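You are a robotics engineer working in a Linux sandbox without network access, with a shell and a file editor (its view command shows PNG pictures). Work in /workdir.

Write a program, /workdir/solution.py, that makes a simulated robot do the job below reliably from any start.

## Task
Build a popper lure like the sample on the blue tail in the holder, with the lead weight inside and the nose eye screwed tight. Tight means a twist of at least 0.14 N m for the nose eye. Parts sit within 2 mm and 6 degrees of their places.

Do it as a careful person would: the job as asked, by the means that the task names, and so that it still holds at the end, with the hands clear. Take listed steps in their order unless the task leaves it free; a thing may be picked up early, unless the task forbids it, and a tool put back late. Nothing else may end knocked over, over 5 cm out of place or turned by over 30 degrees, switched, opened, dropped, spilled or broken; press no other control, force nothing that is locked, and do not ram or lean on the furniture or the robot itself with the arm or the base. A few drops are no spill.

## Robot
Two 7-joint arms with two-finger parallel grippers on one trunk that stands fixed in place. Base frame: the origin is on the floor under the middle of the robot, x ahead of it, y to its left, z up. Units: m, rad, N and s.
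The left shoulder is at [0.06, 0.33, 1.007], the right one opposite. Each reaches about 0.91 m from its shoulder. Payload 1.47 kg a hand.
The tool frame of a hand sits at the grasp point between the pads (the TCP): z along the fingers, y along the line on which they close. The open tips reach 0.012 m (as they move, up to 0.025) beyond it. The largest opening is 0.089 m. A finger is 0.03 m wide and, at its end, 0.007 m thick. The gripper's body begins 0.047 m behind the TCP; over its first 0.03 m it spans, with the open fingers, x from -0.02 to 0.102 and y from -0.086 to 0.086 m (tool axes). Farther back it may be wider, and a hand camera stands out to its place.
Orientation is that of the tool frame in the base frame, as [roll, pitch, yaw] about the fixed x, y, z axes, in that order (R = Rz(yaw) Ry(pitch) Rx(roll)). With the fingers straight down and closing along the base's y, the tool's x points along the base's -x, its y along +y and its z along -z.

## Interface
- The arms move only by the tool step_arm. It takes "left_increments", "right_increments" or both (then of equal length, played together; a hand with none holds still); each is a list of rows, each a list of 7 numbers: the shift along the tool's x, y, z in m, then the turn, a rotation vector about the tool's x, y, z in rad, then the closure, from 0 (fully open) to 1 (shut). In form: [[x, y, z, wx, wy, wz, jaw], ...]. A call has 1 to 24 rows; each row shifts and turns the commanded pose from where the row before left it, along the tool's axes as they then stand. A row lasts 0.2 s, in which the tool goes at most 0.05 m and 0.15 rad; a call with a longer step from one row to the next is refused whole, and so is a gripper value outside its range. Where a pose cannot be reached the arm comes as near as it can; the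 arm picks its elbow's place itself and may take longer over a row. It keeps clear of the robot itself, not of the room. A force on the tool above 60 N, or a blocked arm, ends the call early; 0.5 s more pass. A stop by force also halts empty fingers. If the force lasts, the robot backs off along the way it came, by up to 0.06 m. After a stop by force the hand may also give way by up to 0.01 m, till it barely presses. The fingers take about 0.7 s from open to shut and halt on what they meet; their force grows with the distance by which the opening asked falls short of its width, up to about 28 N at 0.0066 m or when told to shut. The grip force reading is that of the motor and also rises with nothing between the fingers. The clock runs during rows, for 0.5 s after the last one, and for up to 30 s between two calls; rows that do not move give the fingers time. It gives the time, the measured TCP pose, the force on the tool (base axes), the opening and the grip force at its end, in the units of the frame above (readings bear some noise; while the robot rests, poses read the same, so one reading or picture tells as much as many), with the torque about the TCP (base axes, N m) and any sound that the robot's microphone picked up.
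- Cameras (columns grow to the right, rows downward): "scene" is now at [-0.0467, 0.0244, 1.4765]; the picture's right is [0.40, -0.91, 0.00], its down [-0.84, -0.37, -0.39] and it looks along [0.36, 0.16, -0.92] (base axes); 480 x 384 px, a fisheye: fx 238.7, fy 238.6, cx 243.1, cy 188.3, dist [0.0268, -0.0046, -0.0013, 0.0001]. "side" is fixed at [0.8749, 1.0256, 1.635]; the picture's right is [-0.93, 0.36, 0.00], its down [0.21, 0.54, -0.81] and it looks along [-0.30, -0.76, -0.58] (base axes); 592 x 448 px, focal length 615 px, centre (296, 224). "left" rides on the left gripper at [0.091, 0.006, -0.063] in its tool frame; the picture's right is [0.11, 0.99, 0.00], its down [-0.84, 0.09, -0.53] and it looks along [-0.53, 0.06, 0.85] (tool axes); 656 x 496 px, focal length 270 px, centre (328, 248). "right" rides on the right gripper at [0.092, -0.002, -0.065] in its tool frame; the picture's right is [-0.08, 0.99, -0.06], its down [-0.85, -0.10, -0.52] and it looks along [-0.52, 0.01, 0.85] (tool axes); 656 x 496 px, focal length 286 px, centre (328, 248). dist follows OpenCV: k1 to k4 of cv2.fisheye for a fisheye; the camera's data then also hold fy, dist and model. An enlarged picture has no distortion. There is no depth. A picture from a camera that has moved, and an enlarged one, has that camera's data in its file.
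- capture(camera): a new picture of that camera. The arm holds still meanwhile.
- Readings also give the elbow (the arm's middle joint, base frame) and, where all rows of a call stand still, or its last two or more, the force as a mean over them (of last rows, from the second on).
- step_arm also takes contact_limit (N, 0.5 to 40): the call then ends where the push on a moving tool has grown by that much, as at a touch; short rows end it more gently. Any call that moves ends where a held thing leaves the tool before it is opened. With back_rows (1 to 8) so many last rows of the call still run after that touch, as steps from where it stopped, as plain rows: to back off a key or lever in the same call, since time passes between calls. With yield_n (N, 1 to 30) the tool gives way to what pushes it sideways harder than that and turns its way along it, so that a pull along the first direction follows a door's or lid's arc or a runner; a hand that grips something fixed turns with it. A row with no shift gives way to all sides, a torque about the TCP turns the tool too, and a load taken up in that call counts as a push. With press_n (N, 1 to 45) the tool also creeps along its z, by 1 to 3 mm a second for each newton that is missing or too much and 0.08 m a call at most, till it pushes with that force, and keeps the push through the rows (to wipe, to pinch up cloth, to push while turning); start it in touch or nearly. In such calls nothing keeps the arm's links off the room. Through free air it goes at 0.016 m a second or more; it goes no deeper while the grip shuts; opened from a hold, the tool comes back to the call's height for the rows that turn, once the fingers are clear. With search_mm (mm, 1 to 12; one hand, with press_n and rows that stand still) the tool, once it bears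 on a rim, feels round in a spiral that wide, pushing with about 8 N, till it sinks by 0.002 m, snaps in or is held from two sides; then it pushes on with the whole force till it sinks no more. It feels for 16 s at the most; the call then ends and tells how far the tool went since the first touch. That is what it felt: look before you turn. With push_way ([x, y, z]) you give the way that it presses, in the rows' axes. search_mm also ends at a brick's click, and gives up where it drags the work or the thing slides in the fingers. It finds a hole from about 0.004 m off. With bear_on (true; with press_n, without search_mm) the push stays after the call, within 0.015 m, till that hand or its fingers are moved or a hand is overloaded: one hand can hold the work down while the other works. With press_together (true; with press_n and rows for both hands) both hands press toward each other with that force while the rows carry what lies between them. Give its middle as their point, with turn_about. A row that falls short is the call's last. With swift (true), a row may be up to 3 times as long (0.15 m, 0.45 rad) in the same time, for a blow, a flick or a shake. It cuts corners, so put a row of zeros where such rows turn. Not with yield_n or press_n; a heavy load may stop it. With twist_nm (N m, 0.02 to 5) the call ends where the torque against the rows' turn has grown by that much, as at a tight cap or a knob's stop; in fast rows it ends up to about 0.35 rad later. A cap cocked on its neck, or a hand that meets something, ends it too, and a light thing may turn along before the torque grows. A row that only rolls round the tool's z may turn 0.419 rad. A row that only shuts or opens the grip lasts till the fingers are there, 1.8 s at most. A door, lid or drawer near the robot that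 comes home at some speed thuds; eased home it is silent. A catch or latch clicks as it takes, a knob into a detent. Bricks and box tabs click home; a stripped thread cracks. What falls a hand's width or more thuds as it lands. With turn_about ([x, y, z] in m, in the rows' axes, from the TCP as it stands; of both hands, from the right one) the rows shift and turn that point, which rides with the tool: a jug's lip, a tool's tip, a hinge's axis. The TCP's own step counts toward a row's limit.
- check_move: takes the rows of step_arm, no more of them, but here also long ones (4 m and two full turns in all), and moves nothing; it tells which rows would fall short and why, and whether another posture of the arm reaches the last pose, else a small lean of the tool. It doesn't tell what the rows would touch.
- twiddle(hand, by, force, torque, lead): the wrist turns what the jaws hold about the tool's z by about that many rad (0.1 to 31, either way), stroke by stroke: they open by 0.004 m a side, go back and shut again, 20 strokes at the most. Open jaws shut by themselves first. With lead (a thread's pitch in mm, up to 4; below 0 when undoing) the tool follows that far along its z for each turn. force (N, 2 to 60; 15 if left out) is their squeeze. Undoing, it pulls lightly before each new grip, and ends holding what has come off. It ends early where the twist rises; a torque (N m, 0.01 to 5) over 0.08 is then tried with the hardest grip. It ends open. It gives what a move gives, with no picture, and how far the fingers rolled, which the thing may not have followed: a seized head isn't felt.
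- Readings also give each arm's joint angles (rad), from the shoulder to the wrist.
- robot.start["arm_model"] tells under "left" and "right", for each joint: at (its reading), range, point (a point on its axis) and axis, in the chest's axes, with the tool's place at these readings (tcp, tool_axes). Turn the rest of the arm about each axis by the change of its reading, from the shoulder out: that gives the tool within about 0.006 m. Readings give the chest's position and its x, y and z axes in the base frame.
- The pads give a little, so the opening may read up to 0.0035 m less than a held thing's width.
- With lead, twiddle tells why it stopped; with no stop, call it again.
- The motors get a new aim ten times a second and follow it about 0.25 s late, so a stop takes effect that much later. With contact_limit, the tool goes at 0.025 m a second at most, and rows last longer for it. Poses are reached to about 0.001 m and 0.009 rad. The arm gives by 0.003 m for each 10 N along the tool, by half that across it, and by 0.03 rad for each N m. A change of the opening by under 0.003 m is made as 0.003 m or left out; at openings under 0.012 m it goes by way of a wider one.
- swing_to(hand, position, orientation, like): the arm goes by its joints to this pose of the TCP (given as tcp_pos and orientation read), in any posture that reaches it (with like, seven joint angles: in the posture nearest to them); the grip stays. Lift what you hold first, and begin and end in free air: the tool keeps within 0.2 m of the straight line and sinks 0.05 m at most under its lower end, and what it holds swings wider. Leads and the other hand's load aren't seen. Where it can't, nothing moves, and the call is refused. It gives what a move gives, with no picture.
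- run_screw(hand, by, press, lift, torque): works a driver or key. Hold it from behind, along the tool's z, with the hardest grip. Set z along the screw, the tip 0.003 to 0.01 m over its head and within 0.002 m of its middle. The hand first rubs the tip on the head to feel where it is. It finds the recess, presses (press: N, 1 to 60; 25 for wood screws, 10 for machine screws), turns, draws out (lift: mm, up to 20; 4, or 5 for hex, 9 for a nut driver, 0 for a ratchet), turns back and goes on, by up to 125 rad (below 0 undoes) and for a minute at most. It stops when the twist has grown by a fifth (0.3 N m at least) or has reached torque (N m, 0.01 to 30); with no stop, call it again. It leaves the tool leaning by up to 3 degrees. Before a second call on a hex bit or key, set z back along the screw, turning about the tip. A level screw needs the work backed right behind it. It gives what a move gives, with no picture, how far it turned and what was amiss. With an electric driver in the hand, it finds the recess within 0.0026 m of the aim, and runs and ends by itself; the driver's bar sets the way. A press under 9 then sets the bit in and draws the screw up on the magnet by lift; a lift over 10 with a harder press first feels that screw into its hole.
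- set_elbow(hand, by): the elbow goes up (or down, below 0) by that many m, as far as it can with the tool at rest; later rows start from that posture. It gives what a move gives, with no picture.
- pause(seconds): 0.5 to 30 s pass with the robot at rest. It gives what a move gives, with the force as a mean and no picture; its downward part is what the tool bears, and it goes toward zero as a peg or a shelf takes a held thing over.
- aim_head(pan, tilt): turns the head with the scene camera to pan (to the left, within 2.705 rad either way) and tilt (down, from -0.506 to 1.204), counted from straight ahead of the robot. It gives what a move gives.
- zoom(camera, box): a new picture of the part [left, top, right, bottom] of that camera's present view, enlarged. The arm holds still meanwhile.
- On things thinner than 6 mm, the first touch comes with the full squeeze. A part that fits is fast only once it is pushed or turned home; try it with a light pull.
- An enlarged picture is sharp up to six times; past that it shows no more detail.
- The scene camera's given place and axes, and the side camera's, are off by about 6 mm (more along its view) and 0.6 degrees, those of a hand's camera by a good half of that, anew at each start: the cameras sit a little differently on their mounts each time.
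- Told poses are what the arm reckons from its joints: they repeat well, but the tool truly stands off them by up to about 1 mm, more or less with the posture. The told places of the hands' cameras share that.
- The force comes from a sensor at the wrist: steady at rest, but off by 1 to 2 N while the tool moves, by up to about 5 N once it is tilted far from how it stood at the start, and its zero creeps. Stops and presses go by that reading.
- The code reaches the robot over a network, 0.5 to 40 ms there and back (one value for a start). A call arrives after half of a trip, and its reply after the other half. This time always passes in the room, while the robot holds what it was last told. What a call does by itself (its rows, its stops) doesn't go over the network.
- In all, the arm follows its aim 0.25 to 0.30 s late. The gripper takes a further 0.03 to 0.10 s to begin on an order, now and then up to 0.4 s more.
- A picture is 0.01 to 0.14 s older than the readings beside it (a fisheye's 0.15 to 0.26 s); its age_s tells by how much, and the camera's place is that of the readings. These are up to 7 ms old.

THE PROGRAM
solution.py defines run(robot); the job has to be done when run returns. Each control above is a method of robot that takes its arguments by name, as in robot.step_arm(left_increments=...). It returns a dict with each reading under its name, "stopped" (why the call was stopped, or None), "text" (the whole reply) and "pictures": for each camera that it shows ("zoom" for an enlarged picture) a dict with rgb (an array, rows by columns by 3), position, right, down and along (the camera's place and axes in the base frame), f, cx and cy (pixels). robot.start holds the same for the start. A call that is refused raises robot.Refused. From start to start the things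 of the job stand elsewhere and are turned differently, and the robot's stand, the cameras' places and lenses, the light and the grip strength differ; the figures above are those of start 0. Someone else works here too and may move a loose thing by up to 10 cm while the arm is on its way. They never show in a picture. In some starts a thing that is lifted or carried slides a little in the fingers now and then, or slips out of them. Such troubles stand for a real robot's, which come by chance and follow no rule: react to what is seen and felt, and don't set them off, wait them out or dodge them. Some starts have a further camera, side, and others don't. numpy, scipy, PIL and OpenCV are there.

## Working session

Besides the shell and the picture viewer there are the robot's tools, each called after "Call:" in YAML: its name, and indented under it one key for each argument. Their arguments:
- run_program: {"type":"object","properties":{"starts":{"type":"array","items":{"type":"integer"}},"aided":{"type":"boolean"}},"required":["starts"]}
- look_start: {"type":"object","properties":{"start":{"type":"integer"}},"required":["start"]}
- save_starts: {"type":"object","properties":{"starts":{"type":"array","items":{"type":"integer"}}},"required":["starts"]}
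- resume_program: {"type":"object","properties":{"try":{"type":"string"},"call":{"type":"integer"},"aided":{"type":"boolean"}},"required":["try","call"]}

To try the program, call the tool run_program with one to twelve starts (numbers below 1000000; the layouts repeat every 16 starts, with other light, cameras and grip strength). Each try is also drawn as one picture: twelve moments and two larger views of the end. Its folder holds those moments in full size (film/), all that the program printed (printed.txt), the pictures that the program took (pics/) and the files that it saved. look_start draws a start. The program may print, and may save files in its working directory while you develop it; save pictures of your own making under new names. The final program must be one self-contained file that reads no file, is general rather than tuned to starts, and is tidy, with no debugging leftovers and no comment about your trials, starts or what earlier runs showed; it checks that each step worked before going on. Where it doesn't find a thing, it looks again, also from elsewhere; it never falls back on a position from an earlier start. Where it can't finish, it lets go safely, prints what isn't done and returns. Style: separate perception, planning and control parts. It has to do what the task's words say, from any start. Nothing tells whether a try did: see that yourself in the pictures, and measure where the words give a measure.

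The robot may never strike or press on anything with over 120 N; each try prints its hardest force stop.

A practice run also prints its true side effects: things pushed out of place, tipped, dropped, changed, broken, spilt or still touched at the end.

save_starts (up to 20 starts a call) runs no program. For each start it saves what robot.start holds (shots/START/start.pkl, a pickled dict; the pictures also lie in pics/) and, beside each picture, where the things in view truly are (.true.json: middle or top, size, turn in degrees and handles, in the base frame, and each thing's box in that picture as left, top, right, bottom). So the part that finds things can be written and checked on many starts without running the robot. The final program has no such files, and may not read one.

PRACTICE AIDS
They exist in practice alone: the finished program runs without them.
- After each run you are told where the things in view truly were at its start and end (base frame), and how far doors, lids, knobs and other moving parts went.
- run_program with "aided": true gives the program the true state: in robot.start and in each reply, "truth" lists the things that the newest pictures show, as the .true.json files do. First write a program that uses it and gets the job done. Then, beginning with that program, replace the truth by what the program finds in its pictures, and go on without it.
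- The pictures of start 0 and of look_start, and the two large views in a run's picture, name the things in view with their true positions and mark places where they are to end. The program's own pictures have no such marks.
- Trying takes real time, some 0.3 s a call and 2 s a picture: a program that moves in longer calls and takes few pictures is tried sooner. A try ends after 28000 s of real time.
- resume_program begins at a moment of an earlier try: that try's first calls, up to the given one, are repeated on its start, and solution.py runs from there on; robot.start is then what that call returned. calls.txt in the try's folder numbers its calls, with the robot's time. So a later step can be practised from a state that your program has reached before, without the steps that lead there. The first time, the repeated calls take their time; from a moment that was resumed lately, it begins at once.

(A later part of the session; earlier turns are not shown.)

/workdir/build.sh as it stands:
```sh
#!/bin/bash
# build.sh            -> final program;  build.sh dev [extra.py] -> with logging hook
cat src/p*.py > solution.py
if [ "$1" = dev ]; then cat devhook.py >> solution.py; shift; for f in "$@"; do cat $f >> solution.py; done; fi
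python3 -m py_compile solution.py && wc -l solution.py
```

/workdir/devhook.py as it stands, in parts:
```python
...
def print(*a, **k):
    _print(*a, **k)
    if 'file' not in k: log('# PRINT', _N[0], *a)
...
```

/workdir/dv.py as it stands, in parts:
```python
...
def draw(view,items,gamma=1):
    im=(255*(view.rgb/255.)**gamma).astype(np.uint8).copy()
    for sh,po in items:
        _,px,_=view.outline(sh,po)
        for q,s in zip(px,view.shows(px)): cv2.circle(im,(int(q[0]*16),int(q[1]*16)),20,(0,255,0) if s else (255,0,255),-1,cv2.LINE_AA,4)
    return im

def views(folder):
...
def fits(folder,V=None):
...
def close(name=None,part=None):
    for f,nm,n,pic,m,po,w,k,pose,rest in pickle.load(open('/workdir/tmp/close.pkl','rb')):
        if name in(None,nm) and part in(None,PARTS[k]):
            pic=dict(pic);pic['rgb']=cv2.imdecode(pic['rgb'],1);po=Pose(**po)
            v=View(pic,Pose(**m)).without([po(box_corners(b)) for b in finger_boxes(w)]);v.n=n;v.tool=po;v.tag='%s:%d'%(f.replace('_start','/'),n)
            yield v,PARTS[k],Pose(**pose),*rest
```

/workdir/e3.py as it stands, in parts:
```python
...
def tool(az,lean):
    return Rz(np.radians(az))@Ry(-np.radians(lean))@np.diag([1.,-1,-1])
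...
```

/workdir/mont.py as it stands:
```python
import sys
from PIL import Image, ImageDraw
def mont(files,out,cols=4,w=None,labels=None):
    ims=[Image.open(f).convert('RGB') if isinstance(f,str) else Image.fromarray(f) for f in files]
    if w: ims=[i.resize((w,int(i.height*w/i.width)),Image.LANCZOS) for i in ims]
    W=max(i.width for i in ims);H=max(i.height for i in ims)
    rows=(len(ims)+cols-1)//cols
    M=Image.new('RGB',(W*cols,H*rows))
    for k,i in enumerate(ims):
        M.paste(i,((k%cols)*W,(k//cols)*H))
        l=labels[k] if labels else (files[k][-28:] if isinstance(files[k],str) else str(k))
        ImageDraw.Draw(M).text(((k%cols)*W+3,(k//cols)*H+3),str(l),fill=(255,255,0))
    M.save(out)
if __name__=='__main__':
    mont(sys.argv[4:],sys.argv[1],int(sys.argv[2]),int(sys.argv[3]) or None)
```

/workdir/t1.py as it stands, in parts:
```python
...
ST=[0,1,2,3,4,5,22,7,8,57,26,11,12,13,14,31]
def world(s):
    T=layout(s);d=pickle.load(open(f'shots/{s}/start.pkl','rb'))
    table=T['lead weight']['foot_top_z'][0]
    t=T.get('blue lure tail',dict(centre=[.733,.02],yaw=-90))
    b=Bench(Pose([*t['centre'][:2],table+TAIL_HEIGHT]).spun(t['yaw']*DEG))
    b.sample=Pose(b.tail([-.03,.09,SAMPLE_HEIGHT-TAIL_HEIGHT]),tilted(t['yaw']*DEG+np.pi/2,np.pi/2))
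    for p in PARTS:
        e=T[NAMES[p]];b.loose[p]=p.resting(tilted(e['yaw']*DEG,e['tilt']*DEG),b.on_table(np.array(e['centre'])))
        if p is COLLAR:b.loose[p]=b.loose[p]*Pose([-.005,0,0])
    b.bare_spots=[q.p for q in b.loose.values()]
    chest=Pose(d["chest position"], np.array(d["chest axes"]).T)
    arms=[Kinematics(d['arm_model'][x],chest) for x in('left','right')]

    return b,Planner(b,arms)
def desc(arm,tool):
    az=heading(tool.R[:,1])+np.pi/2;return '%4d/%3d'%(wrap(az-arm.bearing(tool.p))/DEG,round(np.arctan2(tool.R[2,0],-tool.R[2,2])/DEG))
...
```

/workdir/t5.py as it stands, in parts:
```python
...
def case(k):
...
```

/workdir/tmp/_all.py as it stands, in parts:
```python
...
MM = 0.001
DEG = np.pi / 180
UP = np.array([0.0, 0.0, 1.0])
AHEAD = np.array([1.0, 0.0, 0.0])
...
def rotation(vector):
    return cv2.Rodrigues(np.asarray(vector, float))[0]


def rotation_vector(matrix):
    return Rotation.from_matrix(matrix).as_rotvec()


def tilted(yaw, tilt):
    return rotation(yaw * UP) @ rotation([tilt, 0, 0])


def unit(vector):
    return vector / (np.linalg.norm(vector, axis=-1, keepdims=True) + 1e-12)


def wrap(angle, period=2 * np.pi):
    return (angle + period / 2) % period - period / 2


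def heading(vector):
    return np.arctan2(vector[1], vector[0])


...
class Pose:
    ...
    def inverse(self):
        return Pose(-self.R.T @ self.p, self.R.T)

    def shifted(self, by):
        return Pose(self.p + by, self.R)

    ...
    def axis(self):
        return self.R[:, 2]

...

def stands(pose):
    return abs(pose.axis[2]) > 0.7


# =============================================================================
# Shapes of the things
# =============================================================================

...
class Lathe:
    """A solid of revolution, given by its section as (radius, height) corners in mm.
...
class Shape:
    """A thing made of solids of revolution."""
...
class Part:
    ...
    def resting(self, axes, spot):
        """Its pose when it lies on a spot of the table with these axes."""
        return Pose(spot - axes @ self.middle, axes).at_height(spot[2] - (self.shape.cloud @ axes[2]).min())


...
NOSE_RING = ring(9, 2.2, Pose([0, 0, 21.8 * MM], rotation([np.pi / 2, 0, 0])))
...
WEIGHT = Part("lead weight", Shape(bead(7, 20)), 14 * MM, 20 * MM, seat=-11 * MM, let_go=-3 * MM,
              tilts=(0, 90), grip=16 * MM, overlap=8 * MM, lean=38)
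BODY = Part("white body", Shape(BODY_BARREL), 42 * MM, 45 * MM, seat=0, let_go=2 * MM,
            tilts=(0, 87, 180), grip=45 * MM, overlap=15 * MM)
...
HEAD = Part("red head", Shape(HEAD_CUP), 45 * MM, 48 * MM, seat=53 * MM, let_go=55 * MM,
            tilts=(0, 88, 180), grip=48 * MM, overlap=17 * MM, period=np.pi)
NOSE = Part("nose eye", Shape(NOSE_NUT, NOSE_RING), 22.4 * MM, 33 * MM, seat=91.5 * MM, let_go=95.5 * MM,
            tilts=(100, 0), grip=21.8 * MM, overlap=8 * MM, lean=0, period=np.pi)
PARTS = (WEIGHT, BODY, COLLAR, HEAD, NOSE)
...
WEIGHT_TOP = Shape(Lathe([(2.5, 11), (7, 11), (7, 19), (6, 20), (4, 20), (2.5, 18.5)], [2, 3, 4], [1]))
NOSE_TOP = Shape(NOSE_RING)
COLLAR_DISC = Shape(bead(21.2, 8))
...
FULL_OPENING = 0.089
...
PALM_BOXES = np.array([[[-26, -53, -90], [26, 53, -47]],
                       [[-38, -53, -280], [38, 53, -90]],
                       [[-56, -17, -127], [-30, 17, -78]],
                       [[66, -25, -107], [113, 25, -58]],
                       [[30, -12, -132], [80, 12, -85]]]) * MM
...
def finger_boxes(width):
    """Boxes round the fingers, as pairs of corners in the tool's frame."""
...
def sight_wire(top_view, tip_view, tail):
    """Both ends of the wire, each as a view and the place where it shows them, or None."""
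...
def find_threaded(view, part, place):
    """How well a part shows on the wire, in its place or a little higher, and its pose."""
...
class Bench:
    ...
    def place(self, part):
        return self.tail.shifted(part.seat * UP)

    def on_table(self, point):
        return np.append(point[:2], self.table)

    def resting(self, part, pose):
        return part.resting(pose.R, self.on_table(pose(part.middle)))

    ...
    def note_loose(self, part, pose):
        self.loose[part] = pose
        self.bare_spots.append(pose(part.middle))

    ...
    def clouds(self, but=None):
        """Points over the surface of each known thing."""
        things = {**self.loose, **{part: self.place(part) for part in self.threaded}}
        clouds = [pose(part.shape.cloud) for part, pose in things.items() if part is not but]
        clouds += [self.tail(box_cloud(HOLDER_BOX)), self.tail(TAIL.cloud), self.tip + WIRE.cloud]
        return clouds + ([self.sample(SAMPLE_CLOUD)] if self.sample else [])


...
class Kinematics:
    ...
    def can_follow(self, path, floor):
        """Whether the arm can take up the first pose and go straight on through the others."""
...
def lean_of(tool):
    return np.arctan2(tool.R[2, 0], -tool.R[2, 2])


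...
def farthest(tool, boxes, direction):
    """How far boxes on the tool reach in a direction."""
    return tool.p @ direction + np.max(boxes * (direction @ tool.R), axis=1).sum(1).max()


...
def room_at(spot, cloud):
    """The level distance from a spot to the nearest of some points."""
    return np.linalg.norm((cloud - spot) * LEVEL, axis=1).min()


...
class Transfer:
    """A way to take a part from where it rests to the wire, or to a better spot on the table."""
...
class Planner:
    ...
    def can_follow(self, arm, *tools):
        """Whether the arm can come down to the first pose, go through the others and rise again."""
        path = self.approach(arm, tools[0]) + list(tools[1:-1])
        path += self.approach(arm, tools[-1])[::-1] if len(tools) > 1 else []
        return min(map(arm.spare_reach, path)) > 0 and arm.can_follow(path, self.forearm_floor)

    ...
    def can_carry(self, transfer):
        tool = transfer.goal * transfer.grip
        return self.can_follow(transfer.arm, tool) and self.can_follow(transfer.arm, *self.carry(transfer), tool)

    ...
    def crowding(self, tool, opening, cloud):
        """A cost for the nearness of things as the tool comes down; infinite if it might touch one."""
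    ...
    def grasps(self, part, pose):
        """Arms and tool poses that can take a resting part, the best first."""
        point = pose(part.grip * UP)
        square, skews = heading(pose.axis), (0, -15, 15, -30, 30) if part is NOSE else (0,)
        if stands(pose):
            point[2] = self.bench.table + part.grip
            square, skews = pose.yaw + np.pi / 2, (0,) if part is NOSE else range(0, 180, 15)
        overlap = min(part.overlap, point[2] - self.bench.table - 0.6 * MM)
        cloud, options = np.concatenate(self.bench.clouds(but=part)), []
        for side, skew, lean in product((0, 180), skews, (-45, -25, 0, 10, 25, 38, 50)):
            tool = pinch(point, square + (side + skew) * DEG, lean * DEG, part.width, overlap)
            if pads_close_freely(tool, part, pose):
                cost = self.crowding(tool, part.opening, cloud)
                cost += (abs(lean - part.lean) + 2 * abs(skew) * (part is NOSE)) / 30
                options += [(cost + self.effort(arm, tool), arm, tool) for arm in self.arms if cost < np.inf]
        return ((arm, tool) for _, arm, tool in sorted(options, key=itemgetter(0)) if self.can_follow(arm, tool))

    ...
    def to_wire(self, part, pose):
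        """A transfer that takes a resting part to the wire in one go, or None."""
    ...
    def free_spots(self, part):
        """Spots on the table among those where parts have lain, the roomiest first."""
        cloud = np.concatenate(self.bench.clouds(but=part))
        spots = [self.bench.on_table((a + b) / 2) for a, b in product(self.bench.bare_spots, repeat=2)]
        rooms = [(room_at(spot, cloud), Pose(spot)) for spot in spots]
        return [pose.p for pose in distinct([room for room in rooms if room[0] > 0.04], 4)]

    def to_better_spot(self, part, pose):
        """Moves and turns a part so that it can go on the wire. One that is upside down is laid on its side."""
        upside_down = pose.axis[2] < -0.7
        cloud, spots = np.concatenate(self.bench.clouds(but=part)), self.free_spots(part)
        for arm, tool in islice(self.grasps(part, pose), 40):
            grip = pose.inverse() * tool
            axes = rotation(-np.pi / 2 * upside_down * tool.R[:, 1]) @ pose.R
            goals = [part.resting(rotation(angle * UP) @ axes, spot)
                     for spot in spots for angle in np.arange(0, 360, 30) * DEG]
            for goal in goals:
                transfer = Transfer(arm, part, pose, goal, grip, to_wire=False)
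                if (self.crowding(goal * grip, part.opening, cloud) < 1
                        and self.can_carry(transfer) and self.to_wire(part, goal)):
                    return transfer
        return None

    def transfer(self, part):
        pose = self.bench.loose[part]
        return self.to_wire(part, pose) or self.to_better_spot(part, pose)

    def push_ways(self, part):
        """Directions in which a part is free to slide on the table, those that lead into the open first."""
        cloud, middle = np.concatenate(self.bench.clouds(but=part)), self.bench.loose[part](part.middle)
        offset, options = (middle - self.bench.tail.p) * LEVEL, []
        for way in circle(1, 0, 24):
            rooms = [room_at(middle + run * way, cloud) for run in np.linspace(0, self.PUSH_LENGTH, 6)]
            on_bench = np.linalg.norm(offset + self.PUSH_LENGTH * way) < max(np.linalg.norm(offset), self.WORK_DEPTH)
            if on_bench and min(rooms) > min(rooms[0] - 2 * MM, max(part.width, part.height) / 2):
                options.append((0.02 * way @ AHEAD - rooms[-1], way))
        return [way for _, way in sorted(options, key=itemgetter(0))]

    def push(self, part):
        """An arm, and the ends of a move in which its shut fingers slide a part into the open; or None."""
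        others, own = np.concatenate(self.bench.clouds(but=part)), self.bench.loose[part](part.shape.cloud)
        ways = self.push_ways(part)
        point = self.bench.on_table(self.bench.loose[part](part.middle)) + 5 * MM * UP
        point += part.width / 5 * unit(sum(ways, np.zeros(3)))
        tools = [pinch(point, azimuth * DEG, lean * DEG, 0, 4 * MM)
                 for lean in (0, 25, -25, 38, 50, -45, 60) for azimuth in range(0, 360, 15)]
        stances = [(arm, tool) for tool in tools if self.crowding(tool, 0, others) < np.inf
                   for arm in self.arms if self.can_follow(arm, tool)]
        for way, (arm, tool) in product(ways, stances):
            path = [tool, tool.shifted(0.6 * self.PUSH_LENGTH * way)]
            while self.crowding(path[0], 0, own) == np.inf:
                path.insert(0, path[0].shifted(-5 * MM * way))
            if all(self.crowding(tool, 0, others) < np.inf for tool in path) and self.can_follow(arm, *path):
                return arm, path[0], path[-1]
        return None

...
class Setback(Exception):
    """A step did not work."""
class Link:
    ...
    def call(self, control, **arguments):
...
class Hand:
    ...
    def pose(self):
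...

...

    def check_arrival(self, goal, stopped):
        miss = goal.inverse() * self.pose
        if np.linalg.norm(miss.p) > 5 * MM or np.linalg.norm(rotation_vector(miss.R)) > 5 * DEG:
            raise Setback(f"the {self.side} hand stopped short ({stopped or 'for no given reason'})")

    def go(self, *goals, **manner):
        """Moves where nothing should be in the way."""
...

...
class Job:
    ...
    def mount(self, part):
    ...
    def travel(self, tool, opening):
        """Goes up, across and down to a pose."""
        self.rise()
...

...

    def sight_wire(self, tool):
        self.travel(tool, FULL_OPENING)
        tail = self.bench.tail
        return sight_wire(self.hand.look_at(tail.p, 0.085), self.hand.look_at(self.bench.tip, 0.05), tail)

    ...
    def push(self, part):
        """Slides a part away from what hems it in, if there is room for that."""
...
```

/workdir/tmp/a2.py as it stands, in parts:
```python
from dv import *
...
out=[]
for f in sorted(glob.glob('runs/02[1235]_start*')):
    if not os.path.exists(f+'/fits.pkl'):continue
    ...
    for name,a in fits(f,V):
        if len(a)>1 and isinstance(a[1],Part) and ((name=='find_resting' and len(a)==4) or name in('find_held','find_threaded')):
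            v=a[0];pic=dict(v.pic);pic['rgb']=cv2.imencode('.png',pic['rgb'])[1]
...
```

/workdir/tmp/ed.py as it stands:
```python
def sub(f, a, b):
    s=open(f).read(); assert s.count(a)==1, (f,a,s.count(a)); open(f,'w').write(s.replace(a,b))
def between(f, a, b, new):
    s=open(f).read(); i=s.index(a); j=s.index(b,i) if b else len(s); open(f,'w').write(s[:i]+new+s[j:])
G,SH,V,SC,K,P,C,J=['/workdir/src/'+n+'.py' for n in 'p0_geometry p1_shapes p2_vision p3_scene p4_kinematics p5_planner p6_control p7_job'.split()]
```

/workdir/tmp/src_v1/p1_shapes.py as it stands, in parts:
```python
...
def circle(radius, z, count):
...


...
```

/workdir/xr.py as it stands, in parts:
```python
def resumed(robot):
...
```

```bash
cd /workdir && awk '/^137 /{f=1} /not to be seen/{f=0} f' runs/026_start174/log.txt | grep "transfer\|PRINT\|identify.*white.*=> \[0\.[5-9]\|contact_limit" | cut -c1-190; grep -n "find_threaded.*nose\|STROKE\|PRINT" runs/026_start173/log.txt | tail -12 | cut -c1-190
```

```text
# PRINT 137 Setback with the white body: it slipped out of the fingers.
# 150 identify v150 white body [557.7 127.2 820.9] 0.798 => [0.682, P([573.5 118.6 817. ] yaw-145.4 tilt87.0)] 0.3s
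# 152 transfer  white body => None 0.1s
157 t199.3 step_ l 11 rows [ 0.  0. 55.  0.  0.  0.] {'contact_limit': 4} -> p [565.  192.9 823.1] F [0.2, -0.4, 0.5] T [0.06, 0.03, 0.0] w0.0 g 22.1  
158 t203.8 step_ l 20 rows [ 25.4 -94.7   0.    0.    0.    0. ] {'contact_limit': 4} -> p [539.9  98.  822.9] F [0.3, 0.1, 0.1] T [-0.01, 0.07, 0.02] w0.0 g 22.0  
# PRINT 160 Setback with the white body: no grip on it leads to the wire.
# 173 identify v173 white body [556.1  67.3 820.9] 0.798 => [0.773, P([563.2  42.6 817. ] yaw-163.4 tilt87.0)] 0.3s
# 190 transfer  white body => T(L P([550.   86.9 831.1] yaw-73.4 tilt155.0) -> P([624.6  47.  920.4] yaw-123.1 tilt118.0) wire=True) 1.0s
196 t244.8 step_ l 11 rows [-23.2   0.   49.9   0.    0.    0. ] {'contact_limit': 4} -> p [549.6  86.1 830.5] F [0.0, -0.4, 0.8] T [0.1, 0.02, 0.01] w53.6 g 0.1  
# PRINT 198 Setback with the white body: it slipped out of the fingers.
# 212 identify v212 white body [546.7  19.7 820.9] 0.798 => [0.687, P([547.1  16.2 843.4] yaw0.0 tilt180.0)] 0.3s
# 214 transfer  white body => None 1.8s
221 t283.4 step_ r 11 rows [-33.8   0.   43.4   0.    0.    0. ] {'contact_limit': 4} -> p [587.    8.7 827.1] F [1.5, -0.3, 2.4] T [-0.12, 0.13, 0.13] w0.0 g 22.9  
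222 t285.0 step_ r 16 rows [ 30.7 -67.5  24.    0.    0.    0. ] {'contact_limit': 4} -> p [572.7  12.6 827. ] F [1.3, 0.4, 2.0] T [-0.16, 0.15, 0.15] w0.0 g 22.1 stopped in row 5 (right han
# PRINT 224 Setback with the white body: no grip on it leads to the wire.
# 236 identify v236 white body [544.8 -67.9 821.5] 0.799 => [0.712, P([541.7 -73.6 844. ] yaw0.0 tilt180.0)] 0.3s
# 238 transfer  white body => None 1.9s
241 t310.3 step_ r 11 rows [ 0.  0. 55.  0.  0.  0.] {'contact_limit': 4} -> p [579.7 -97.2 823.8] F [0.0, 0.0, 0.6] T [0.0, 0.0, 0.0] w0.0 g 22.0  
242 t314.1 step_ r 16 rows [-55.1 -55.2   0.    0.    0.    0. ] {'contact_limit': 4} -> p [524.3 -41.8 824.1] F [0.3, 0.0, 0.1] T [-0.01, 0.05, 0.0] w0.0 g 22.9  
# PRINT 244 Setback with the white body: no grip on it leads to the wire.
# 255 identify v255 white body [491.6 -48.  821.5] 0.799 => [0.706, P([490.1 -53.2 844. ] yaw0.0 tilt180.0)] 0.3s
# 257 transfer  white body => None 2.2s
260 t336.9 step_ r 11 rows [ 0.  0. 55.  0.  0.  0.] {'contact_limit': 4} -> p [517.7 -96.5 823.6] F [-0.3, 0.0, 0.3] T [0.0, -0.04, 0.01] w0.0 g 21.5  
261 t340.8 step_ r 17 rows [-21.5 -80.2   0.    0.    0.    0. ] {'contact_limit': 4} -> p [496.5 -16.2 823.9] F [0.0, -0.2, 0.4] T [0.02, 0.0, 0.0] w0.0 g 22.0  {'heard': 'thud'}
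# PRINT 263 Setback with the white body: no grip on it leads to the wire.
833:# 405 STROKE => -0.011 0.0s
846:# 411 STROKE => 0.099 0.0s
859:# 418 find_threaded v418 nose eye P([731.4  20.9 969.2] yaw-95.9 tilt0.0) => [0.630, P([731.8  21.1 969.5] yaw23.3 tilt0.1)] 0.2s
893:# 434 STROKE => 0.303 0.0s
904:# 440 find_threaded v440 nose eye P([731.4  20.9 969.2] yaw-95.9 tilt0.0) => [0.544, P([731.3  20.9 976.6] yaw2.8 tilt0.3)] 0.2s
905:# PRINT 440 Setback with the nose eye: it is tight but not down on the head.
914:# 445 find_threaded v445 nose eye P([731.4  20.9 969.2] yaw-95.9 tilt0.0) => [0.514, P([731.4  20.9 977.5] yaw3.2 tilt0.4)] 0.2s
938:# 456 STROKE => 0.170 0.0s
949:# 462 find_threaded v462 nose eye P([731.4  20.9 969.2] yaw-95.9 tilt0.0) => [0.636, P([731.5  21.7 969.6] yaw-6.9 tilt0.0)] 0.2s
971:# 472 STROKE => 0.294 0.0s
982:# 478 find_threaded v478 nose eye P([731.4  20.9 969.2] yaw-95.9 tilt0.0) => [0.457, P([731.4  22.7 970.3] yaw-1.0 tilt0.2)] 0.3s
991:# PRINT 482 The lure is built and its nose eye is tight.
```

```bash
cd /workdir && cat > tmp/a1.py <<'EOF'
from dv import *
f='runs/026_start173';V=views(f);ims=[];lab=[]
for name,a in fits(f,V):
    if a[0].n in (418,440,478):
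        r=globals()[name](*a)
        ims.append(draw(a[0],[(NOSE.shape,r[1])],.8));lab.append('%d %s %.2f'%(a[0].n,name,r[0]))
mont(ims,'tmp/m.png',3,560,lab)
EOF
PYTHONPATH=$PYTHONPATH:. OMP_NUM_THREADS=1 python3 tmp/a1.py; sed -i 's/02\[1235\]/02[356]/' tmp/a2.py; sed -i "s/len(a)==4) or/len(a)==4 and a[3]<.01) or/" tmp/a2.py; PYTHONPATH=$PYTHONPATH:. OMP_NUM_THREADS=1 timeout 570 python3 tmp/a2.py
```

```text
751
```

View /workdir/tmp/m.png

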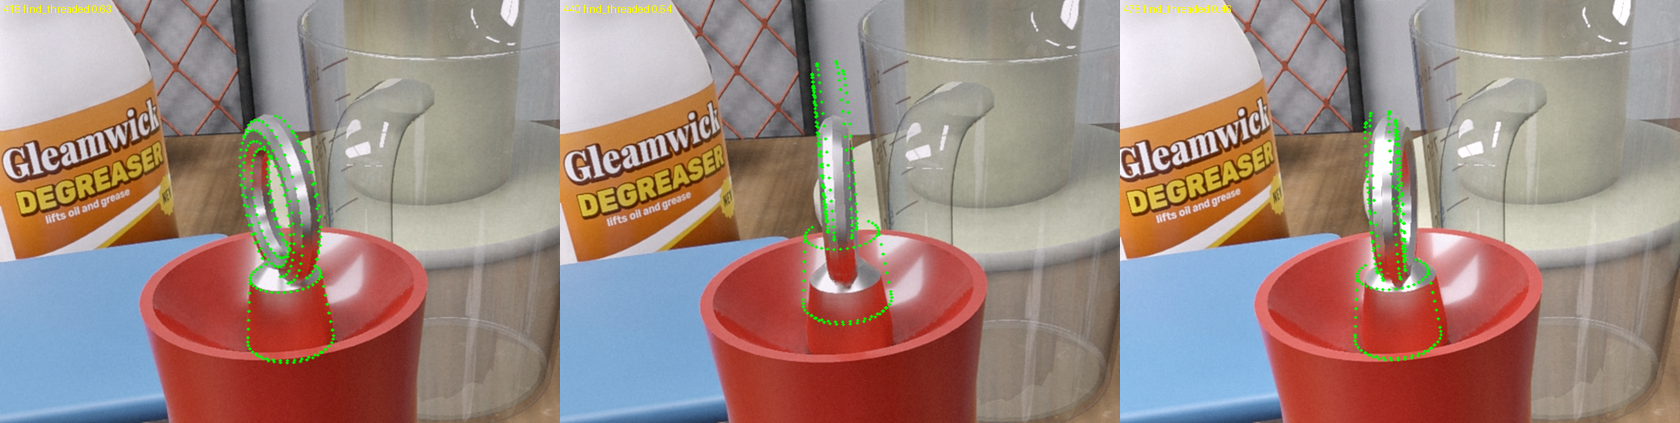

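```bash
cd /workdir && cat > tmp/a3.py <<'EOF'
from dv import *
import dv
A=NOSE_TOP
B=Shape(NOSE_RING, Lathe([(0, 5), (6.4, 5), (5.5, 11), (2.5, 13), (0, 13)], [2], [1]))
ms=[]
for v,p,g in close('find_threaded',NOSE):
    if '025/154' in v.tag and v.n>400:continue
    r=[]
    for S in(A,B):
        dv.NOSE_TOP=S;r.append(find_threaded(v,p,g))
    (m,a),(m2,b)=r;ms.append((m,m2));e=wrap(b.yaw-heading(v.camera.p-g.p),np.pi)/DEG
    if abs(e)<16 or abs(a.p[2]-b.p[2])>.0005 or abs(wrap(a.yaw-b.yaw,np.pi))>3*DEG or m2<.5:print(v.tag,'%.2f %.2f z %.1f %.1f yaw %.0f %.0f edge %.0f side %.1f'%(m,m2,(a.p-g.p)[2]/MM,(b.p-g.p)[2]/MM,wrap(a.yaw,np.pi)/DEG,wrap(b.yaw,np.pi)/DEG,e,(b.p-g.p)[1]/MM))
print(np.mean(ms,0),len(ms))
EOF
PYTHONPATH=$PYTHONPATH:. OMP_NUM_THREADS=1 timeout 570 python3 tmp/a3.py
```

```text
023/144:429 0.65 0.66 z 0.1 0.2 yaw -9 -9 edge -9 side -0.2
023/149:428 0.60 0.56 z -1.2 -0.7 yaw 14 15 edge 16 side -0.3
023/152:475 0.65 0.68 z 0.4 0.4 yaw -7 -7 edge -7 side 0.3
025/154:359 0.29 0.29 z 0.0 -0.1 yaw -4 -3 edge 0 side 0.7
025/154:365 0.36 0.30 z 7.1 -0.5 yaw -3 -4 edge -1 side 0.3
025/154:383 0.28 0.21 z 12.5 10.6 yaw 5 -59 edge -62 side -1.4
025/154:389 0.24 0.24 z 1.0 11.8 yaw -19 25 edge 43 side 2.5
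025/154:395 0.33 0.30 z -1.6 -0.1 yaw 16 10 edge 48 side -2.5
025/155:394 0.59 0.62 z 1.7 1.8 yaw -11 -11 edge -12 side 0.4
025/156:497 0.64 0.66 z 0.2 0.6 yaw -1 -1 edge -2 side 0.2
025/156:516 0.62 0.64 z -0.2 -0.1 yaw -11 -11 edge -11 side 0.4
025/158:274 0.61 0.63 z 4.1 4.3 yaw 12 12 edge 10 side 0.0
025/160:426 0.61 0.64 z 0.1 0.2 yaw 7 7 edge 9 side -0.1
025/160:450 0.64 0.65 z -0.1 -0.1 yaw -18 -18 edge -16 side 0.2
025/161:385 0.60 0.62 z 0.9 1.1 yaw -8 -8 edge -10 side 0.0
026/168:595 0.65 0.70 z 0.4 0.1 yaw -3 -2 edge -3 side 0.5
026/172:439 0.70 0.70 z -0.1 0.1 yaw 1 1 edge 3 side 0.0
026/173:440 0.54 0.64 z 7.3 0.8 yaw 3 -2 edge -3 side -0.0
026/173:445 0.51 0.66 z 8.2 0.8 yaw 3 -2 edge -3 side 0.0
026/173:462 0.64 0.65 z 0.3 0.5 yaw -7 -7 edge -7 side 0.8
026/173:478 0.46 0.64 z 1.1 0.4 yaw -1 -9 edge -10 side 0.7
026/176:426 0.69 0.71 z -0.1 0.2 yaw 7 7 edge 4 side 0.0
[0.65 0.66] 105
```

```bash
cd /workdir && cat > tmp/e42.py <<'EOF'
from ed import *
sub(SH, "NOSE_TOP = Shape(NOSE_RING)", "NOSE_TOP = Shape(NOSE_RING, Lathe([(0, 5), (6.4, 5), (5.5, 11), (2.5, 13), (0, 13)], [2], [1]))")
between(C, "    def check_arrival(", "    def go(", '''    def is_at(self, goal):
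        miss = goal.inverse() * self.pose
        return np.linalg.norm(miss.p) < 5 * MM and np.linalg.norm(rotation_vector(miss.R)) < 5 * DEG

    def check_arrival(self, goal, stopped):
        for _ in range(3):
            if self.is_at(goal):
                return
            self.link.call("pause", seconds=0.5)
        self.aim = self.pose if stopped else self.aim
        raise Setback(f"the {self.side} hand stopped short ({stopped or 'for no given reason'})")

''')
sub(C, "        self.aim = self.pose if stopped else self.aim\n", "")
EOF
PYTHONPATH=tmp python3 tmp/e42.py; cat > tmp/a6.py <<'EOF'
from t5 import *
for k in (113,148):
    s,b,P,part,txt=case(k);print(txt);pose=b.loose[part]
    cloud, spots = np.concatenate(b.clouds(but=part)), P.free_spots(part);print([np.round(x*1e3) for x in spots])
    G=list(P.grasps(part,pose));print(len(G),[('LR'[int(a.outward<0)]+desc(a,t).replace(' ','')) for a,t in G if lean_of(t)<-.5 or lean_of(t)>.8])
    for a,t in G:
        if abs(lean_of(t))>.7:
            grip=pose.inverse()*t
            for sg in(-1,1):
                goal=part.resting(rotation(sg*np.pi/2*t.R[:,1])@pose.R,spots[0]);g=goal*grip
                print(round(lean_of(t)/DEG),sg,round(lean_of(g)/DEG),'palm %.0f fingers %.0f'%((-farthest(g,PALM_BOXES,-UP)-b.table)/MM,(-farthest(g,finger_boxes(part.width),-UP)-b.table)/MM),end='; ')
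            if lean_of(t)<0:break
    print()
EOF
PYTHONPATH=$PYTHONPATH:. OMP_NUM_THREADS=1 timeout 570 python3 tmp/a6.py | cut -c1-900
```

```text
113 lay4 red head tilt180 rel [ -93. -142.] yaw 178 near holder 102
[array([ 514., -177.,  796.]), array([520.,  -8., 796.]), array([526., 161., 796.]), array([ 576., -153.,  796.])]
118 ['R59/50', 'R-61/50', 'R74/50', 'R-76/50', 'R-91/50', 'R119/50', 'R-106/50', 'L-42/50', 'R134/50', 'R-45/-45', 'R-60/-45', 'R73/-45', 'R-75/-45', 'R88/-45', 'R-90/-45', 'R103/-45', 'R-105/-45', 'R118/-45', 'R-120/-45', 'L137/-45']
50 -1 -40 palm 0 fingers 0; 50 1 140 palm -222 fingers -51; 50 -1 -40 palm 0 fingers 0; 50 1 140 palm -222 fingers -51; 50 -1 -40 palm 0 fingers 0; 50 1 140 palm -222 fingers -51; 50 -1 -40 palm 0 fingers 0; 50 1 140 palm -222 fingers -51; 50 -1 -40 palm 0 fingers 0; 50 1 140 palm -222 fingers -51; 50 -1 -40 palm 0 fingers 0; 50 1 140 palm -222 fingers -51; 50 -1 -40 palm 0 fingers 0; 50 1 140 palm -222 fingers -51; 50 -1 -40 palm 0 fingers 0; 50 1 140 palm -222 fingers -51; 50 -1 -40 palm 0 fingers 0; 50 1 140 palm -222 fingers -51; -45 -1 -135 palm -207 fingers -47; -45 1 45 palm 42 fingers -0; 
148 lay1 red head tilt180 rel [-107.  -49.] yaw -2 near nose eye 46
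[array([637., 184., 793.]), array([589.,   6., 793.]), array([597.,  52., 793.]), array([670., 166., 793.])]
155 ['L-29/50', 'L30/50', 'L-45/50', 'L45/50', 'L60/50', 'L75/50', 'L90/50', 'R26/50', 'R-33/50', 'R41/50', 'R-48/50', 'R56/50', 'R-63/50', 'R72/50', 'R-78/50', 'R87/50', 'R-94/50', 'L-89/-45', 'L-104/-45', 'L-119/-45', 'L134/-45', 'L-134/-45', 'L150/-45', 'L-149/-45', 'R86/-45', 'R-93/-45', 'R101/-45', 'R-108/-45', 'R116/-45', 'R-123/-45', 'R131/-45', 'R-138/-45', 'R146/-45']
50 -1 -40 palm 0 fingers 0; 50 1 140 palm -222 fingers -51; 50 -1 -40 palm 0 fingers 0; 50 1 140 palm -222 fingers -51; 50 -1 -40 palm 0 fingers 0; 50 1 140 palm -222 fingers -51; 50 -1 -40 palm 0 fingers 0; 50 1 140 palm -222 fingers -51; 50 -1 -40 palm 0 fingers 0; 50 1 140 palm -222 fingers -51; 50 -1 -40 palm 0 fingers 0; 50 1 140 palm -222 fingers -51; 50 -1 -40 palm 0 fingers 0; 50 1 140 palm -222 fingers -51; 50 -1 -40 palm 0 fingers 0; 50 1 140 palm -222 fingers -51; 50 -1 -40 palm 0 fingers 0; 50 1 140 palm -222 fingers -51; 50 -1 -40 palm 0 fingers 0; 50 1 140 palm -222 fingers -51; 50 -1 -40 palm 0 fingers 0; 50 1 140 palm -222 fingers -51; 50 -1 -40 palm 0 fingers 0; 50 1 140 palm -222 fingers -51; 50 -1 -40 palm 0 fingers 0; 50 1 140 palm -222 fingers -51; 50 -1 -40 palm 0 fingers 0; 50 1 140 palm -222 fingers -51; 50 -1 -40 palm 0 fingers 0; 50 1 140 palm -222 fingers -51; 
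```

```bash
cd /workdir && grep -n "def is_at" -A12 src/p6_control.py && grep -n "^NOSE_TOP" src/p1_shapes.py && cat > tmp/e43.py <<'EOF'
from ed import *
sub(G, '''def stands(pose):
    return abs(pose.axis[2]) > 0.7
''', '''def stands(pose):
    return abs(pose.axis[2]) > 0.7


def upside_down(pose):
    return pose.axis[2] < -0.7
''')
sub(P, '''        cloud, options = np.concatenate(self.bench.clouds(but=part)), []
        for side, skew''', '''        best_lean = -45 if upside_down(pose) else part.lean
        cloud, options = np.concatenate(self.bench.clouds(but=part)), []
        for side, skew''')
sub(P, "abs(lean - part.lean)", "abs(lean - best_lean)")
sub(P, "        upside_down = pose.axis[2] < -0.7\n", "")
sub(P, "rotation(-np.pi / 2 * upside_down * tool.R[:, 1])", "rotation(-np.pi / 2 * upside_down(pose) * tool.R[:, 1])")
between(P, "    def transfer(self, part):", "    def push(self, part):", '''    def transfer(self, part):
        """The next transfer that gets a part nearer to the wire, of itself or of a part in its way; or None."""
        pose = self.bench.loose[part]
        asides = (self.to_better_spot(other, place) for other, place in self.bench.loose.items()
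                  if other is not part and room_at(pose(part.middle), place(other.shape.cloud)) < part.width + 15 * MM)
        return self.to_wire(part, pose) or self.to_better_spot(part, pose) or next(filter(None, asides), None)

    def push_ways(self, part):
        """Directions in which a hemmed-in part can slide and roll on without harm, the roomiest first."""
        cloud, middle = np.concatenate(self.bench.clouds(but=part)), self.bench.loose[part](part.middle)
        spots, options = np.array([self.bench.tail.p, *self.bench.bare_spots])[:, :2], []
        low, high = spots.min(0) + [0.02, 0], spots.max(0) + [0.06, 0]
        for way in circle(1, 0, 24):
            rooms = [room_at(middle + run * way, cloud) for run in np.linspace(0, self.PUSH_LENGTH, 6)]
            end = (middle + self.PUSH_LENGTH * way)[:2]
            if (np.all((low < end) & (end < high)) and rooms[0] < self.PUSH_LENGTH
                    and min(rooms) > min(rooms[0] - 2 * MM, max(part.width, part.height) / 2)):
                options.append((0.02 * way @ AHEAD - rooms[-1], way))
        return [way for _, way in sorted(options, key=itemgetter(0))]

''')
EOF
PYTHONPATH=tmp python3 tmp/e43.py; sed -i 's/b.bare_spots=\[q.p for q in b.loose.values()\]/b.bare_spots=[q(p.middle) for p,q in b.loose.items()]/' t1.py; OMP_NUM_THREADS=1 timeout 500 python3 t5.py 93 113 131 148 55 105 125 145 | cut -c1-130
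```

```text
81:    def is_at(self, goal):
82-        miss = goal.inverse() * self.pose
83-        return np.linalg.norm(miss.p) < 5 * MM and np.linalg.norm(rotation_vector(miss.R)) < 5 * DEG
84-
85-    def check_arrival(self, goal, stopped):
86-        for _ in range(3):
87-            if self.is_at(goal):
88-                return
89-            self.link.call("pause", seconds=0.5)
90-        raise Setback(f"the {self.side} hand stopped short ({stopped or 'for no given reason'})")
91-
92-    def go(self, *goals, **manner):
93-        """Moves where nothing should be in the way."""
178:NOSE_TOP = Shape(NOSE_RING, Lathe([(0, 5), (6.4, 5), (5.5, 11), (2.5, 13), (0, 13)], [2], [1]))
93 lay15 red head tilt180 rel [ 25. 162.] yaw -4 near sample 28  push NONE 9s
113 lay4 red head tilt180 rel [ -93. -142.] yaw 178 near holder 102  NONE 5s
131 lay7 white body tilt180 rel [-19. -65.] yaw -38 near holder 7  push relay nose eye relay nose eye relay nose eye relay nose ey
148 lay1 red head tilt180 rel [-107.  -49.] yaw -2 near nose eye 46  NONE 3s
55 lay15 lead weight tilt90 rel [-42.  70.] yaw 97 near nose eye 2  relay white body relay lead weight OK 3s
105 lay4 lead weight tilt90 rel [-19. 119.] yaw 71 near hook collar 2  relay hook collar OK 4s
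125 lay7 lead weight tilt90 rel [-27. -99.] yaw -77 near white body 2  relay white body relay lead weight OK 40s
145 lay8 lead weight tilt90 rel [-75. 137.] yaw 97 near hook collar 1  relay hook collar relay lead weight OK 13s
4 of 8
```

```bash
cd /workdir && cat > tmp/a6.py <<'EOF'
from t5 import *
import collections
for k in (113,148):
    s,b,P,part,txt=case(k);print(txt);pose=b.loose[part]
    cloud, spots = np.concatenate(b.clouds(but=part)), P.free_spots(part);C=collections.Counter()
    for a,t in islice(P.grasps(part,pose),40):
        if lean_of(t)>-.7:continue
        grip=pose.inverse()*t;axes=rotation(-np.pi/2*t.R[:,1])@pose.R
        for spot in spots:
            for ang in np.arange(0,360,30)*DEG:
                goal=part.resting(rotation(ang*UP)@axes,spot);T=Transfer(a,part,pose,goal,grip,False)
                c=P.crowding(goal*grip,part.opening,cloud)<1
                f=c and P.can_follow(a,goal*grip);cc=f and P.can_carry(T);w=cc and bool(P.to_wire(part,goal))
                C[bool(c),bool(f),bool(cc),bool(w)]+=1
    print(C)
    goal=part.resting(rotation(ang*UP)@axes,spots[0]);print(goal.axis,goal.p)
    for ang in np.arange(0,360,30)*DEG:
        print([int(bool(P.to_wire(part,part.resting(tilted(ang,88*DEG),sp)))) for sp in spots],end='')
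EOF
PYTHONPATH=$PYTHONPATH:. OMP_NUM_THREADS=1 timeout 570 python3 tmp/a6.py | cut -c1-600
```

```text
113 lay4 red head tilt180 rel [ -93. -142.] yaw 178 near holder 102
Counter({(False, False, False, False): 480})
[ 0.72  0.69 -0.  ] [ 0.5  -0.19  0.82]
[1, 1, 1, 1][1, 1, 1, 1][1, 1, 1, 1][1, 1, 1, 0][0, 1, 1, 0][1, 1, 1, 0][1, 1, 1, 0][1, 1, 1, 0][1, 1, 1, 1][1, 1, 1, 1][1, 1, 1, 0][1, 1, 1, 1]148 lay1 red head tilt180 rel [-107.  -49.] yaw -2 near nose eye 46
Counter({(False, False, False, False): 768})
[ 0.85 -0.53 -0.  ] [0.62 0.2  0.82]
[1, 1, 1, 1][1, 1, 1, 1][1, 1, 0, 0][1, 0, 1, 1][1, 0, 1, 1][1, 1, 1, 1][1, 1, 1, 1][1, 1, 1, 1][1, 1, 0, 0][1, 1, 0, 0][1, 1, 1, 1][1, 1, 1, 1]
```

```bash
cd /workdir && sed -i 's/rotation(-np.pi \/ 2 \* upside_down(pose)/rotation(np.pi \/ 2 * upside_down(pose)/' src/p5_planner.py && OMP_NUM_THREADS=1 timeout 500 python3 t5.py 93 113 131 148 | cut -c1-130; cat > tmp/a6.py <<'EOF'
from t1 import *
for s in ST:
  row='%d'%(s%16)
  for part in (WEIGHT,BODY,HEAD):
    row+=' | '
    for tilt in part.tilts[1:]:
      for yaw in ((0,) if tilt==180 else (20,110,200,290)):
        b,P=world(s)
        for p in PARTS[:PARTS.index(part)]: del b.loose[p];b.threaded.append(p)
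        b.loose[part]=part.resting(tilted(yaw*DEG,tilt*DEG),b.on_table(b.loose[part].p));t0=time.time();r=''
        for _ in range(5):
            t=P.transfer(part)
            if not t:
                u=P.push(part)
                if not u:break
                r+='p';b.loose[part]=b.loose[part].shifted(unit(u[2].p-u[1].p)*.045);continue
            if t.to_wire:break
            r+='r' if t.part is part else 'a';b.note_loose(t.part,t.goal)
        row+=r+('W' if t and t.to_wire else 'X')+('(%d)'%(time.time()-t0) if time.time()-t0>10 else '')+' '
  print(row,flush=True)
EOF
PYTHONPATH=$PYTHONPATH:. OMP_NUM_THREADS=1 timeout 500 python3 tmp/a6.py
```

```text
93 lay15 red head tilt180 rel [ 25. 162.] yaw -4 near sample 28  relay red head OK 6s
113 lay4 red head tilt180 rel [ -93. -142.] yaw 178 near holder 102  relay red head OK 13s
131 lay7 white body tilt180 rel [-19. -65.] yaw -38 near holder 7  relay white body OK 8s
148 lay1 red head tilt180 rel [-107.  -49.] yaw -2 near nose eye 46  relay red head OK 3s
0 of 4
0 | W rW W W  | W W W W rW  | W rW W W rW 
1 | ppaW ppaarX(14) pparW(11) ppaaW  | W W W W rW  | W rW W(13) W rW 
2 | rW rW rW rW(34)  | aW rW(14) W W rW  | W rW(35) W rW(11) rW 
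3 | W W W W  | rW W W W rW  | W W W W rW 
4 | W W W W  | X X X X rW  | W rW(12) W W rW 
5 | W rW W rW(22)  | W W W W rW  | W W W W rW 
6 | rW W W W  | W rW rW W rW  | W W W W rW 
7 | rW rW pW rW  | W rW W W rW  | W W W W rW 
```

```bash
cd /workdir && cat > tmp/e44.py <<'EOF'
from ed import *
sub(J, '''    def sight_wire(self, tool):
        self.travel(tool, FULL_OPENING)
''', '''    def sight_wire(self, tool):
        with suppress(Setback):     # any place near this one will do
            self.travel(tool, FULL_OPENING)
''')
EOF
PYTHONPATH=tmp python3 tmp/e44.py; OMP_NUM_THREADS=1 python3 mkres.py runs/026_start174 left 1 && cat > x7.py <<'EOF'
def _run(robot):
    job = resumed(robot)
    job.mount(PARTS[len(job.bench.threaded)])
EOF
./build.sh dev xr.py x7.py; grep "^20[0-9] " runs/026_start174/log.txt | cut -c1-120
```

```text
1733 solution.py
200 t252.2 step_ l 3 rows [  14.8    0.  -101.6    0.     0.     0. ]  -> p [ 566.5   83.9 1043.1] F [0.1, -0.3, 0.3] T 
201 t252.9 step_ l 1 rows [  3.6  -0.1 -24.7  -0.4   0.   -0.1]  -> p [ 566.7   84.2 1067. ] F [0.0, -0.3, -0.1] T [0.05
202 t255.9 step_ l 12 rows [    6.4    20.    -34.4   527.7   465.3 -1329.1]  -> p [ 547.1   74.  1101.6] F [0.4, -0.3, 
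203 t256.8 swing l   -> p [ 545.7   73.5 1101.4] F [0.5, -0.5, 1.0] T [0.08, 0.14, 0.05] w34.0 g 0.1  
204 t258.3 step_ l 2 rows [-37.  -33.7 -25.9   0.    0.    0. ]  -> p [ 500.8  105.9 1101.2] F [0.2, -0.4, 0.6] T [0.06,
205 pause F [0.3, -0.3, 0.7] [0.3, -0.2, 0.2]
206 capture {'camera': 'left'}
207 zoom {'camera': 'left', 'box': [315, 175, 590, 383]}
208 zoom {'camera': 'left', 'box': [97, 166, 364, 369]}
209 zoom {'camera': 'left', 'box': [322, 20, 594, 225]}
```

Call:
resume_program:
  try: "026_start174"
  call: 212

```text
start 174: the program ran to its end; ended at 437 s after 136 calls; force stops 0; side effects: none; picture: runs/027_start174/film.png
truly, at the start (base frame, m): lead weight middle [0.577, 0.06, 0.809], turned -135.0 degrees; white lure body middle [0.508, 0.065, 0.821], turned 50.0 degrees; silver hook collar middle [0.601, -0.043, 0.803], turned 126.0 degrees; red lure head middle [0.603, 0.159, 0.823], turned 43.0 degrees; nose eye middle [0.542, 0.244, 0.804], turned 51.0 degrees; blue lure tail middle [0.631, 0.057, 0.887], turned -93.0 degrees
truly, at the end (base frame, m): lead weight middle [0.631, 0.057, 0.871], turned -98.0 degrees; white lure body middle [0.631, 0.057, 0.894], turned -151.0 degrees; silver hook collar middle [0.601, -0.043, 0.803], turned 126.0 degrees; red lure head middle [0.603, 0.159, 0.823], turned 43.0 degrees; nose eye middle [0.542, 0.244, 0.804], turned 51.0 degrees; blue lure tail middle [0.631, 0.057, 0.887], turned -93.0 degrees; lure sample middle [0.738, 0.073, 0.824], turned -92.0 degrees; tackle drawer middle [0.652, 0.177, 0.68], slid to 0.0253 (shut 0.0, open 0.32); measuring jug middle [0.864, -0.047, 0.871], turned 112.0 degrees; blue tub lid middle [0.867, 0.181, 0.856], turned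 -93.0 degrees; white rinse tub middle [0.867, 0.181, 0.829], turned -93.0 degrees
truly, parts that move: tackle drawer slides from 0 (shut) to 320 (open) mm: 25.3 at the start, 25.3 to 25.3 on the way, 25.3 at the end
Setback with the white body: the fingers did not get hold of it.
Setback with the white body: it is no longer where it was.
```

```bash
cd /workdir && grep "transfer\|PRINT\|identify.*white.*=> \[0\.[5-9]\|contact_limit\|find_resting.*0.008\|find_held\|find_tip\|find_thr\|2 rows \[0. 0" runs/027_start174/log.txt | cut -c1-200
```

```text
# 11 identify v11 white body [546.8  19.8 820.9] 0.798 => [0.697, P([547.1  16.1 843.4] yaw0.0 tilt180.0)] 0.4s
# 13 transfer  white body => T(L P([544.5  11.5 854.7] yaw-120.0 tilt135.0) -> P([530.3 -13.2 824.7] yaw60.0 tilt135.0) wire=False) 2.9s
# 18 find_resting v18 white body P([547.1  16.1 843.4] yaw0.0 tilt180.0) 0.008 => [0.674, P([547.   15.8 843.4] yaw0.0 tilt180.0)] 0.1s
19 t285.9 step_ l 11 rows [39.1  0.  38.7  0.   0.   0. ] {'contact_limit': 4} -> p [544.2  12.1 854.4] F [0.4, -0.1, -0.1] T [0.03, 0.04, 0.05] w54.1 g 0.1  
20 t287.3 step_ l 2 rows [0. 0. 0. 0. 0. 0.]  -> p [544.3  12.1 854.3] F [0.5, -0.2, -0.3] T [0.06, 0.03, 0.06] w0.0 g 20.8  
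# PRINT 20 Setback with the white body: the fingers did not get hold of it.
21 t288.6 step_ l 2 rows [0. 0. 0. 0. 0. 0.]  -> p [544.3  12.2 854.3] F [0.5, -0.2, -0.2] T [0.05, 0.03, 0.06] w34.0 g 0.1  
# 32 identify v32 white body [540.2 -72.4 820.9] 0.798 => [0.720, P([540.1 -73.2 843.4] yaw0.0 tilt180.0)] 0.4s
# 34 transfer  white body => T(R P([543.8 -76.9 854.7] yaw-45.0 tilt135.0) -> P([514.5  24.8 824.6] yaw-15.0 tilt135.0) wire=False) 4.0s
# 41 find_resting v41 white body P([540.1 -73.2 844. ] yaw0.0 tilt180.0) 0.008 => [0.625, P([540.4 -73.6 844. ] yaw0.0 tilt180.0)] 0.1s
43 t322.3 step_ r 11 rows [38.9  0.  38.9  0.   0.   0. ] {'contact_limit': 4} -> p [543.6 -77.3 854.9] F [1.2, 0.0, 0.9] T [-0.07, 0.05, 0.1] w54.1 g 0.1  
44 t323.6 step_ r 2 rows [0. 0. 0. 0. 0. 0.]  -> p [543.7 -77.4 855. ] F [1.1, 0.1, 0.9] T [-0.07, 0.08, 0.1] w37.6 g 27.7  
47 t332.3 step_ r 3 rows [-10.2   0.   10.1   0.    0.    0. ] {'contact_limit': 4} -> p [514.5  24.8 826.5] F [0.3, 0.0, 3.0] T [-0.01, 0.08, 0.0] w37.6 g 27.6  
48 t333.5 step_ r 2 rows [0. 0. 0. 0. 0. 0.]  -> p [514.2  24.3 825. ] F [0.3, -0.1, 1.2] T [0.03, 0.08, 0.03] w54.4 g 0.1  
# 48 transfer  white body => T(R P([569.6  10.1 830.2] yaw-15.0 tilt170.0) -> P([620.2  57.4 919.7] yaw176.9 tilt80.0) wire=True) 1.0s
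# 55 find_resting v55 white body P([525.4  21.9 819.9] yaw75.0 tilt90.0) 0.008 => [0.200, P([527.   26.  819.9] yaw83.3 tilt90.0)] 0.3s
# PRINT 55 Setback with the white body: it is no longer where it was.
# 105 identify v105 white body [547.5  33.  821.5] 0.799 => [0.825, P([528.1  31.2 817.6] yaw77.2 tilt87.0)] 0.4s
# 106 transfer  white body => T(R P([572.6  21.1 830.2] yaw-12.8 tilt170.0) -> P([620.3  57.4 920.3] yaw176.9 tilt83.0) wire=True) 1.0s
# 110 find_resting v110 white body P([528.1  31.2 817.6] yaw77.2 tilt87.0) 0.008 => [0.764, P([527.4  30.2 817.6] yaw77.3 tilt87.0)] 0.3s
112 t400.5 step_ r 11 rows [-9.5  0.  54.2  0.   0.   0. ] {'contact_limit': 4} -> p [571.9  20.  830.3] F [-0.2, 0.1, 0.4] T [-0.01, -0.03, 0.0] w54.1 g 0.1  
113 t401.9 step_ r 2 rows [0. 0. 0. 0. 0. 0.]  -> p [571.9  19.9 830.3] F [0.0, -0.2, 0.7] T [0.03, -0.02, 0.01] w41.1 g 28.1  
# 117 find_held v117 white body P([630.   56.4 989.9] yaw87.0 tilt0.2) [ -54.5 -998.5   -1.9] => [0.811, P([631.   56.8 990.3] yaw87.0 tilt1.0)] 0.5s
# 118 find_tip v118 [630.5  56.8 972. ] => [0.000, [630.3  59.1 972. ]] 0.0s
120 t416.5 step_ r 12 rows [-27.9  -0.2  -3.    0.    0.    0. ] {'contact_limit': 3} -> p [ 619.8   57.1 1001.5] F [1.7, -0.7, 1.8] T [0.0, 0.27, 0.1] w41.1 g 27.5  
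121 t420.6 step_ r 17 rows [-81.5  -0.7  -8.6   0.    0.    0. ] {'contact_limit': 8} -> p [619.7  58.2 920.4] F [1.0, -0.5, 1.9] T [-0.02, 0.29, 0.09] w41.1 g 27.8  
122 t421.7 step_ r 2 rows [0. 0. 0. 0. 0. 0.]  -> p [619.9  57.8 920.5] F [1.7, -0.7, 1.5] T [-0.01, 0.19, 0.09] w53.6 g 0.1  
# 128 find_threaded v128 white body P([630.5  56.8 872. ] yaw-93.1 tilt0.0) => [0.743, P([630.1  57.7 872.5] yaw-93.1 tilt0.2)] 0.1s
```

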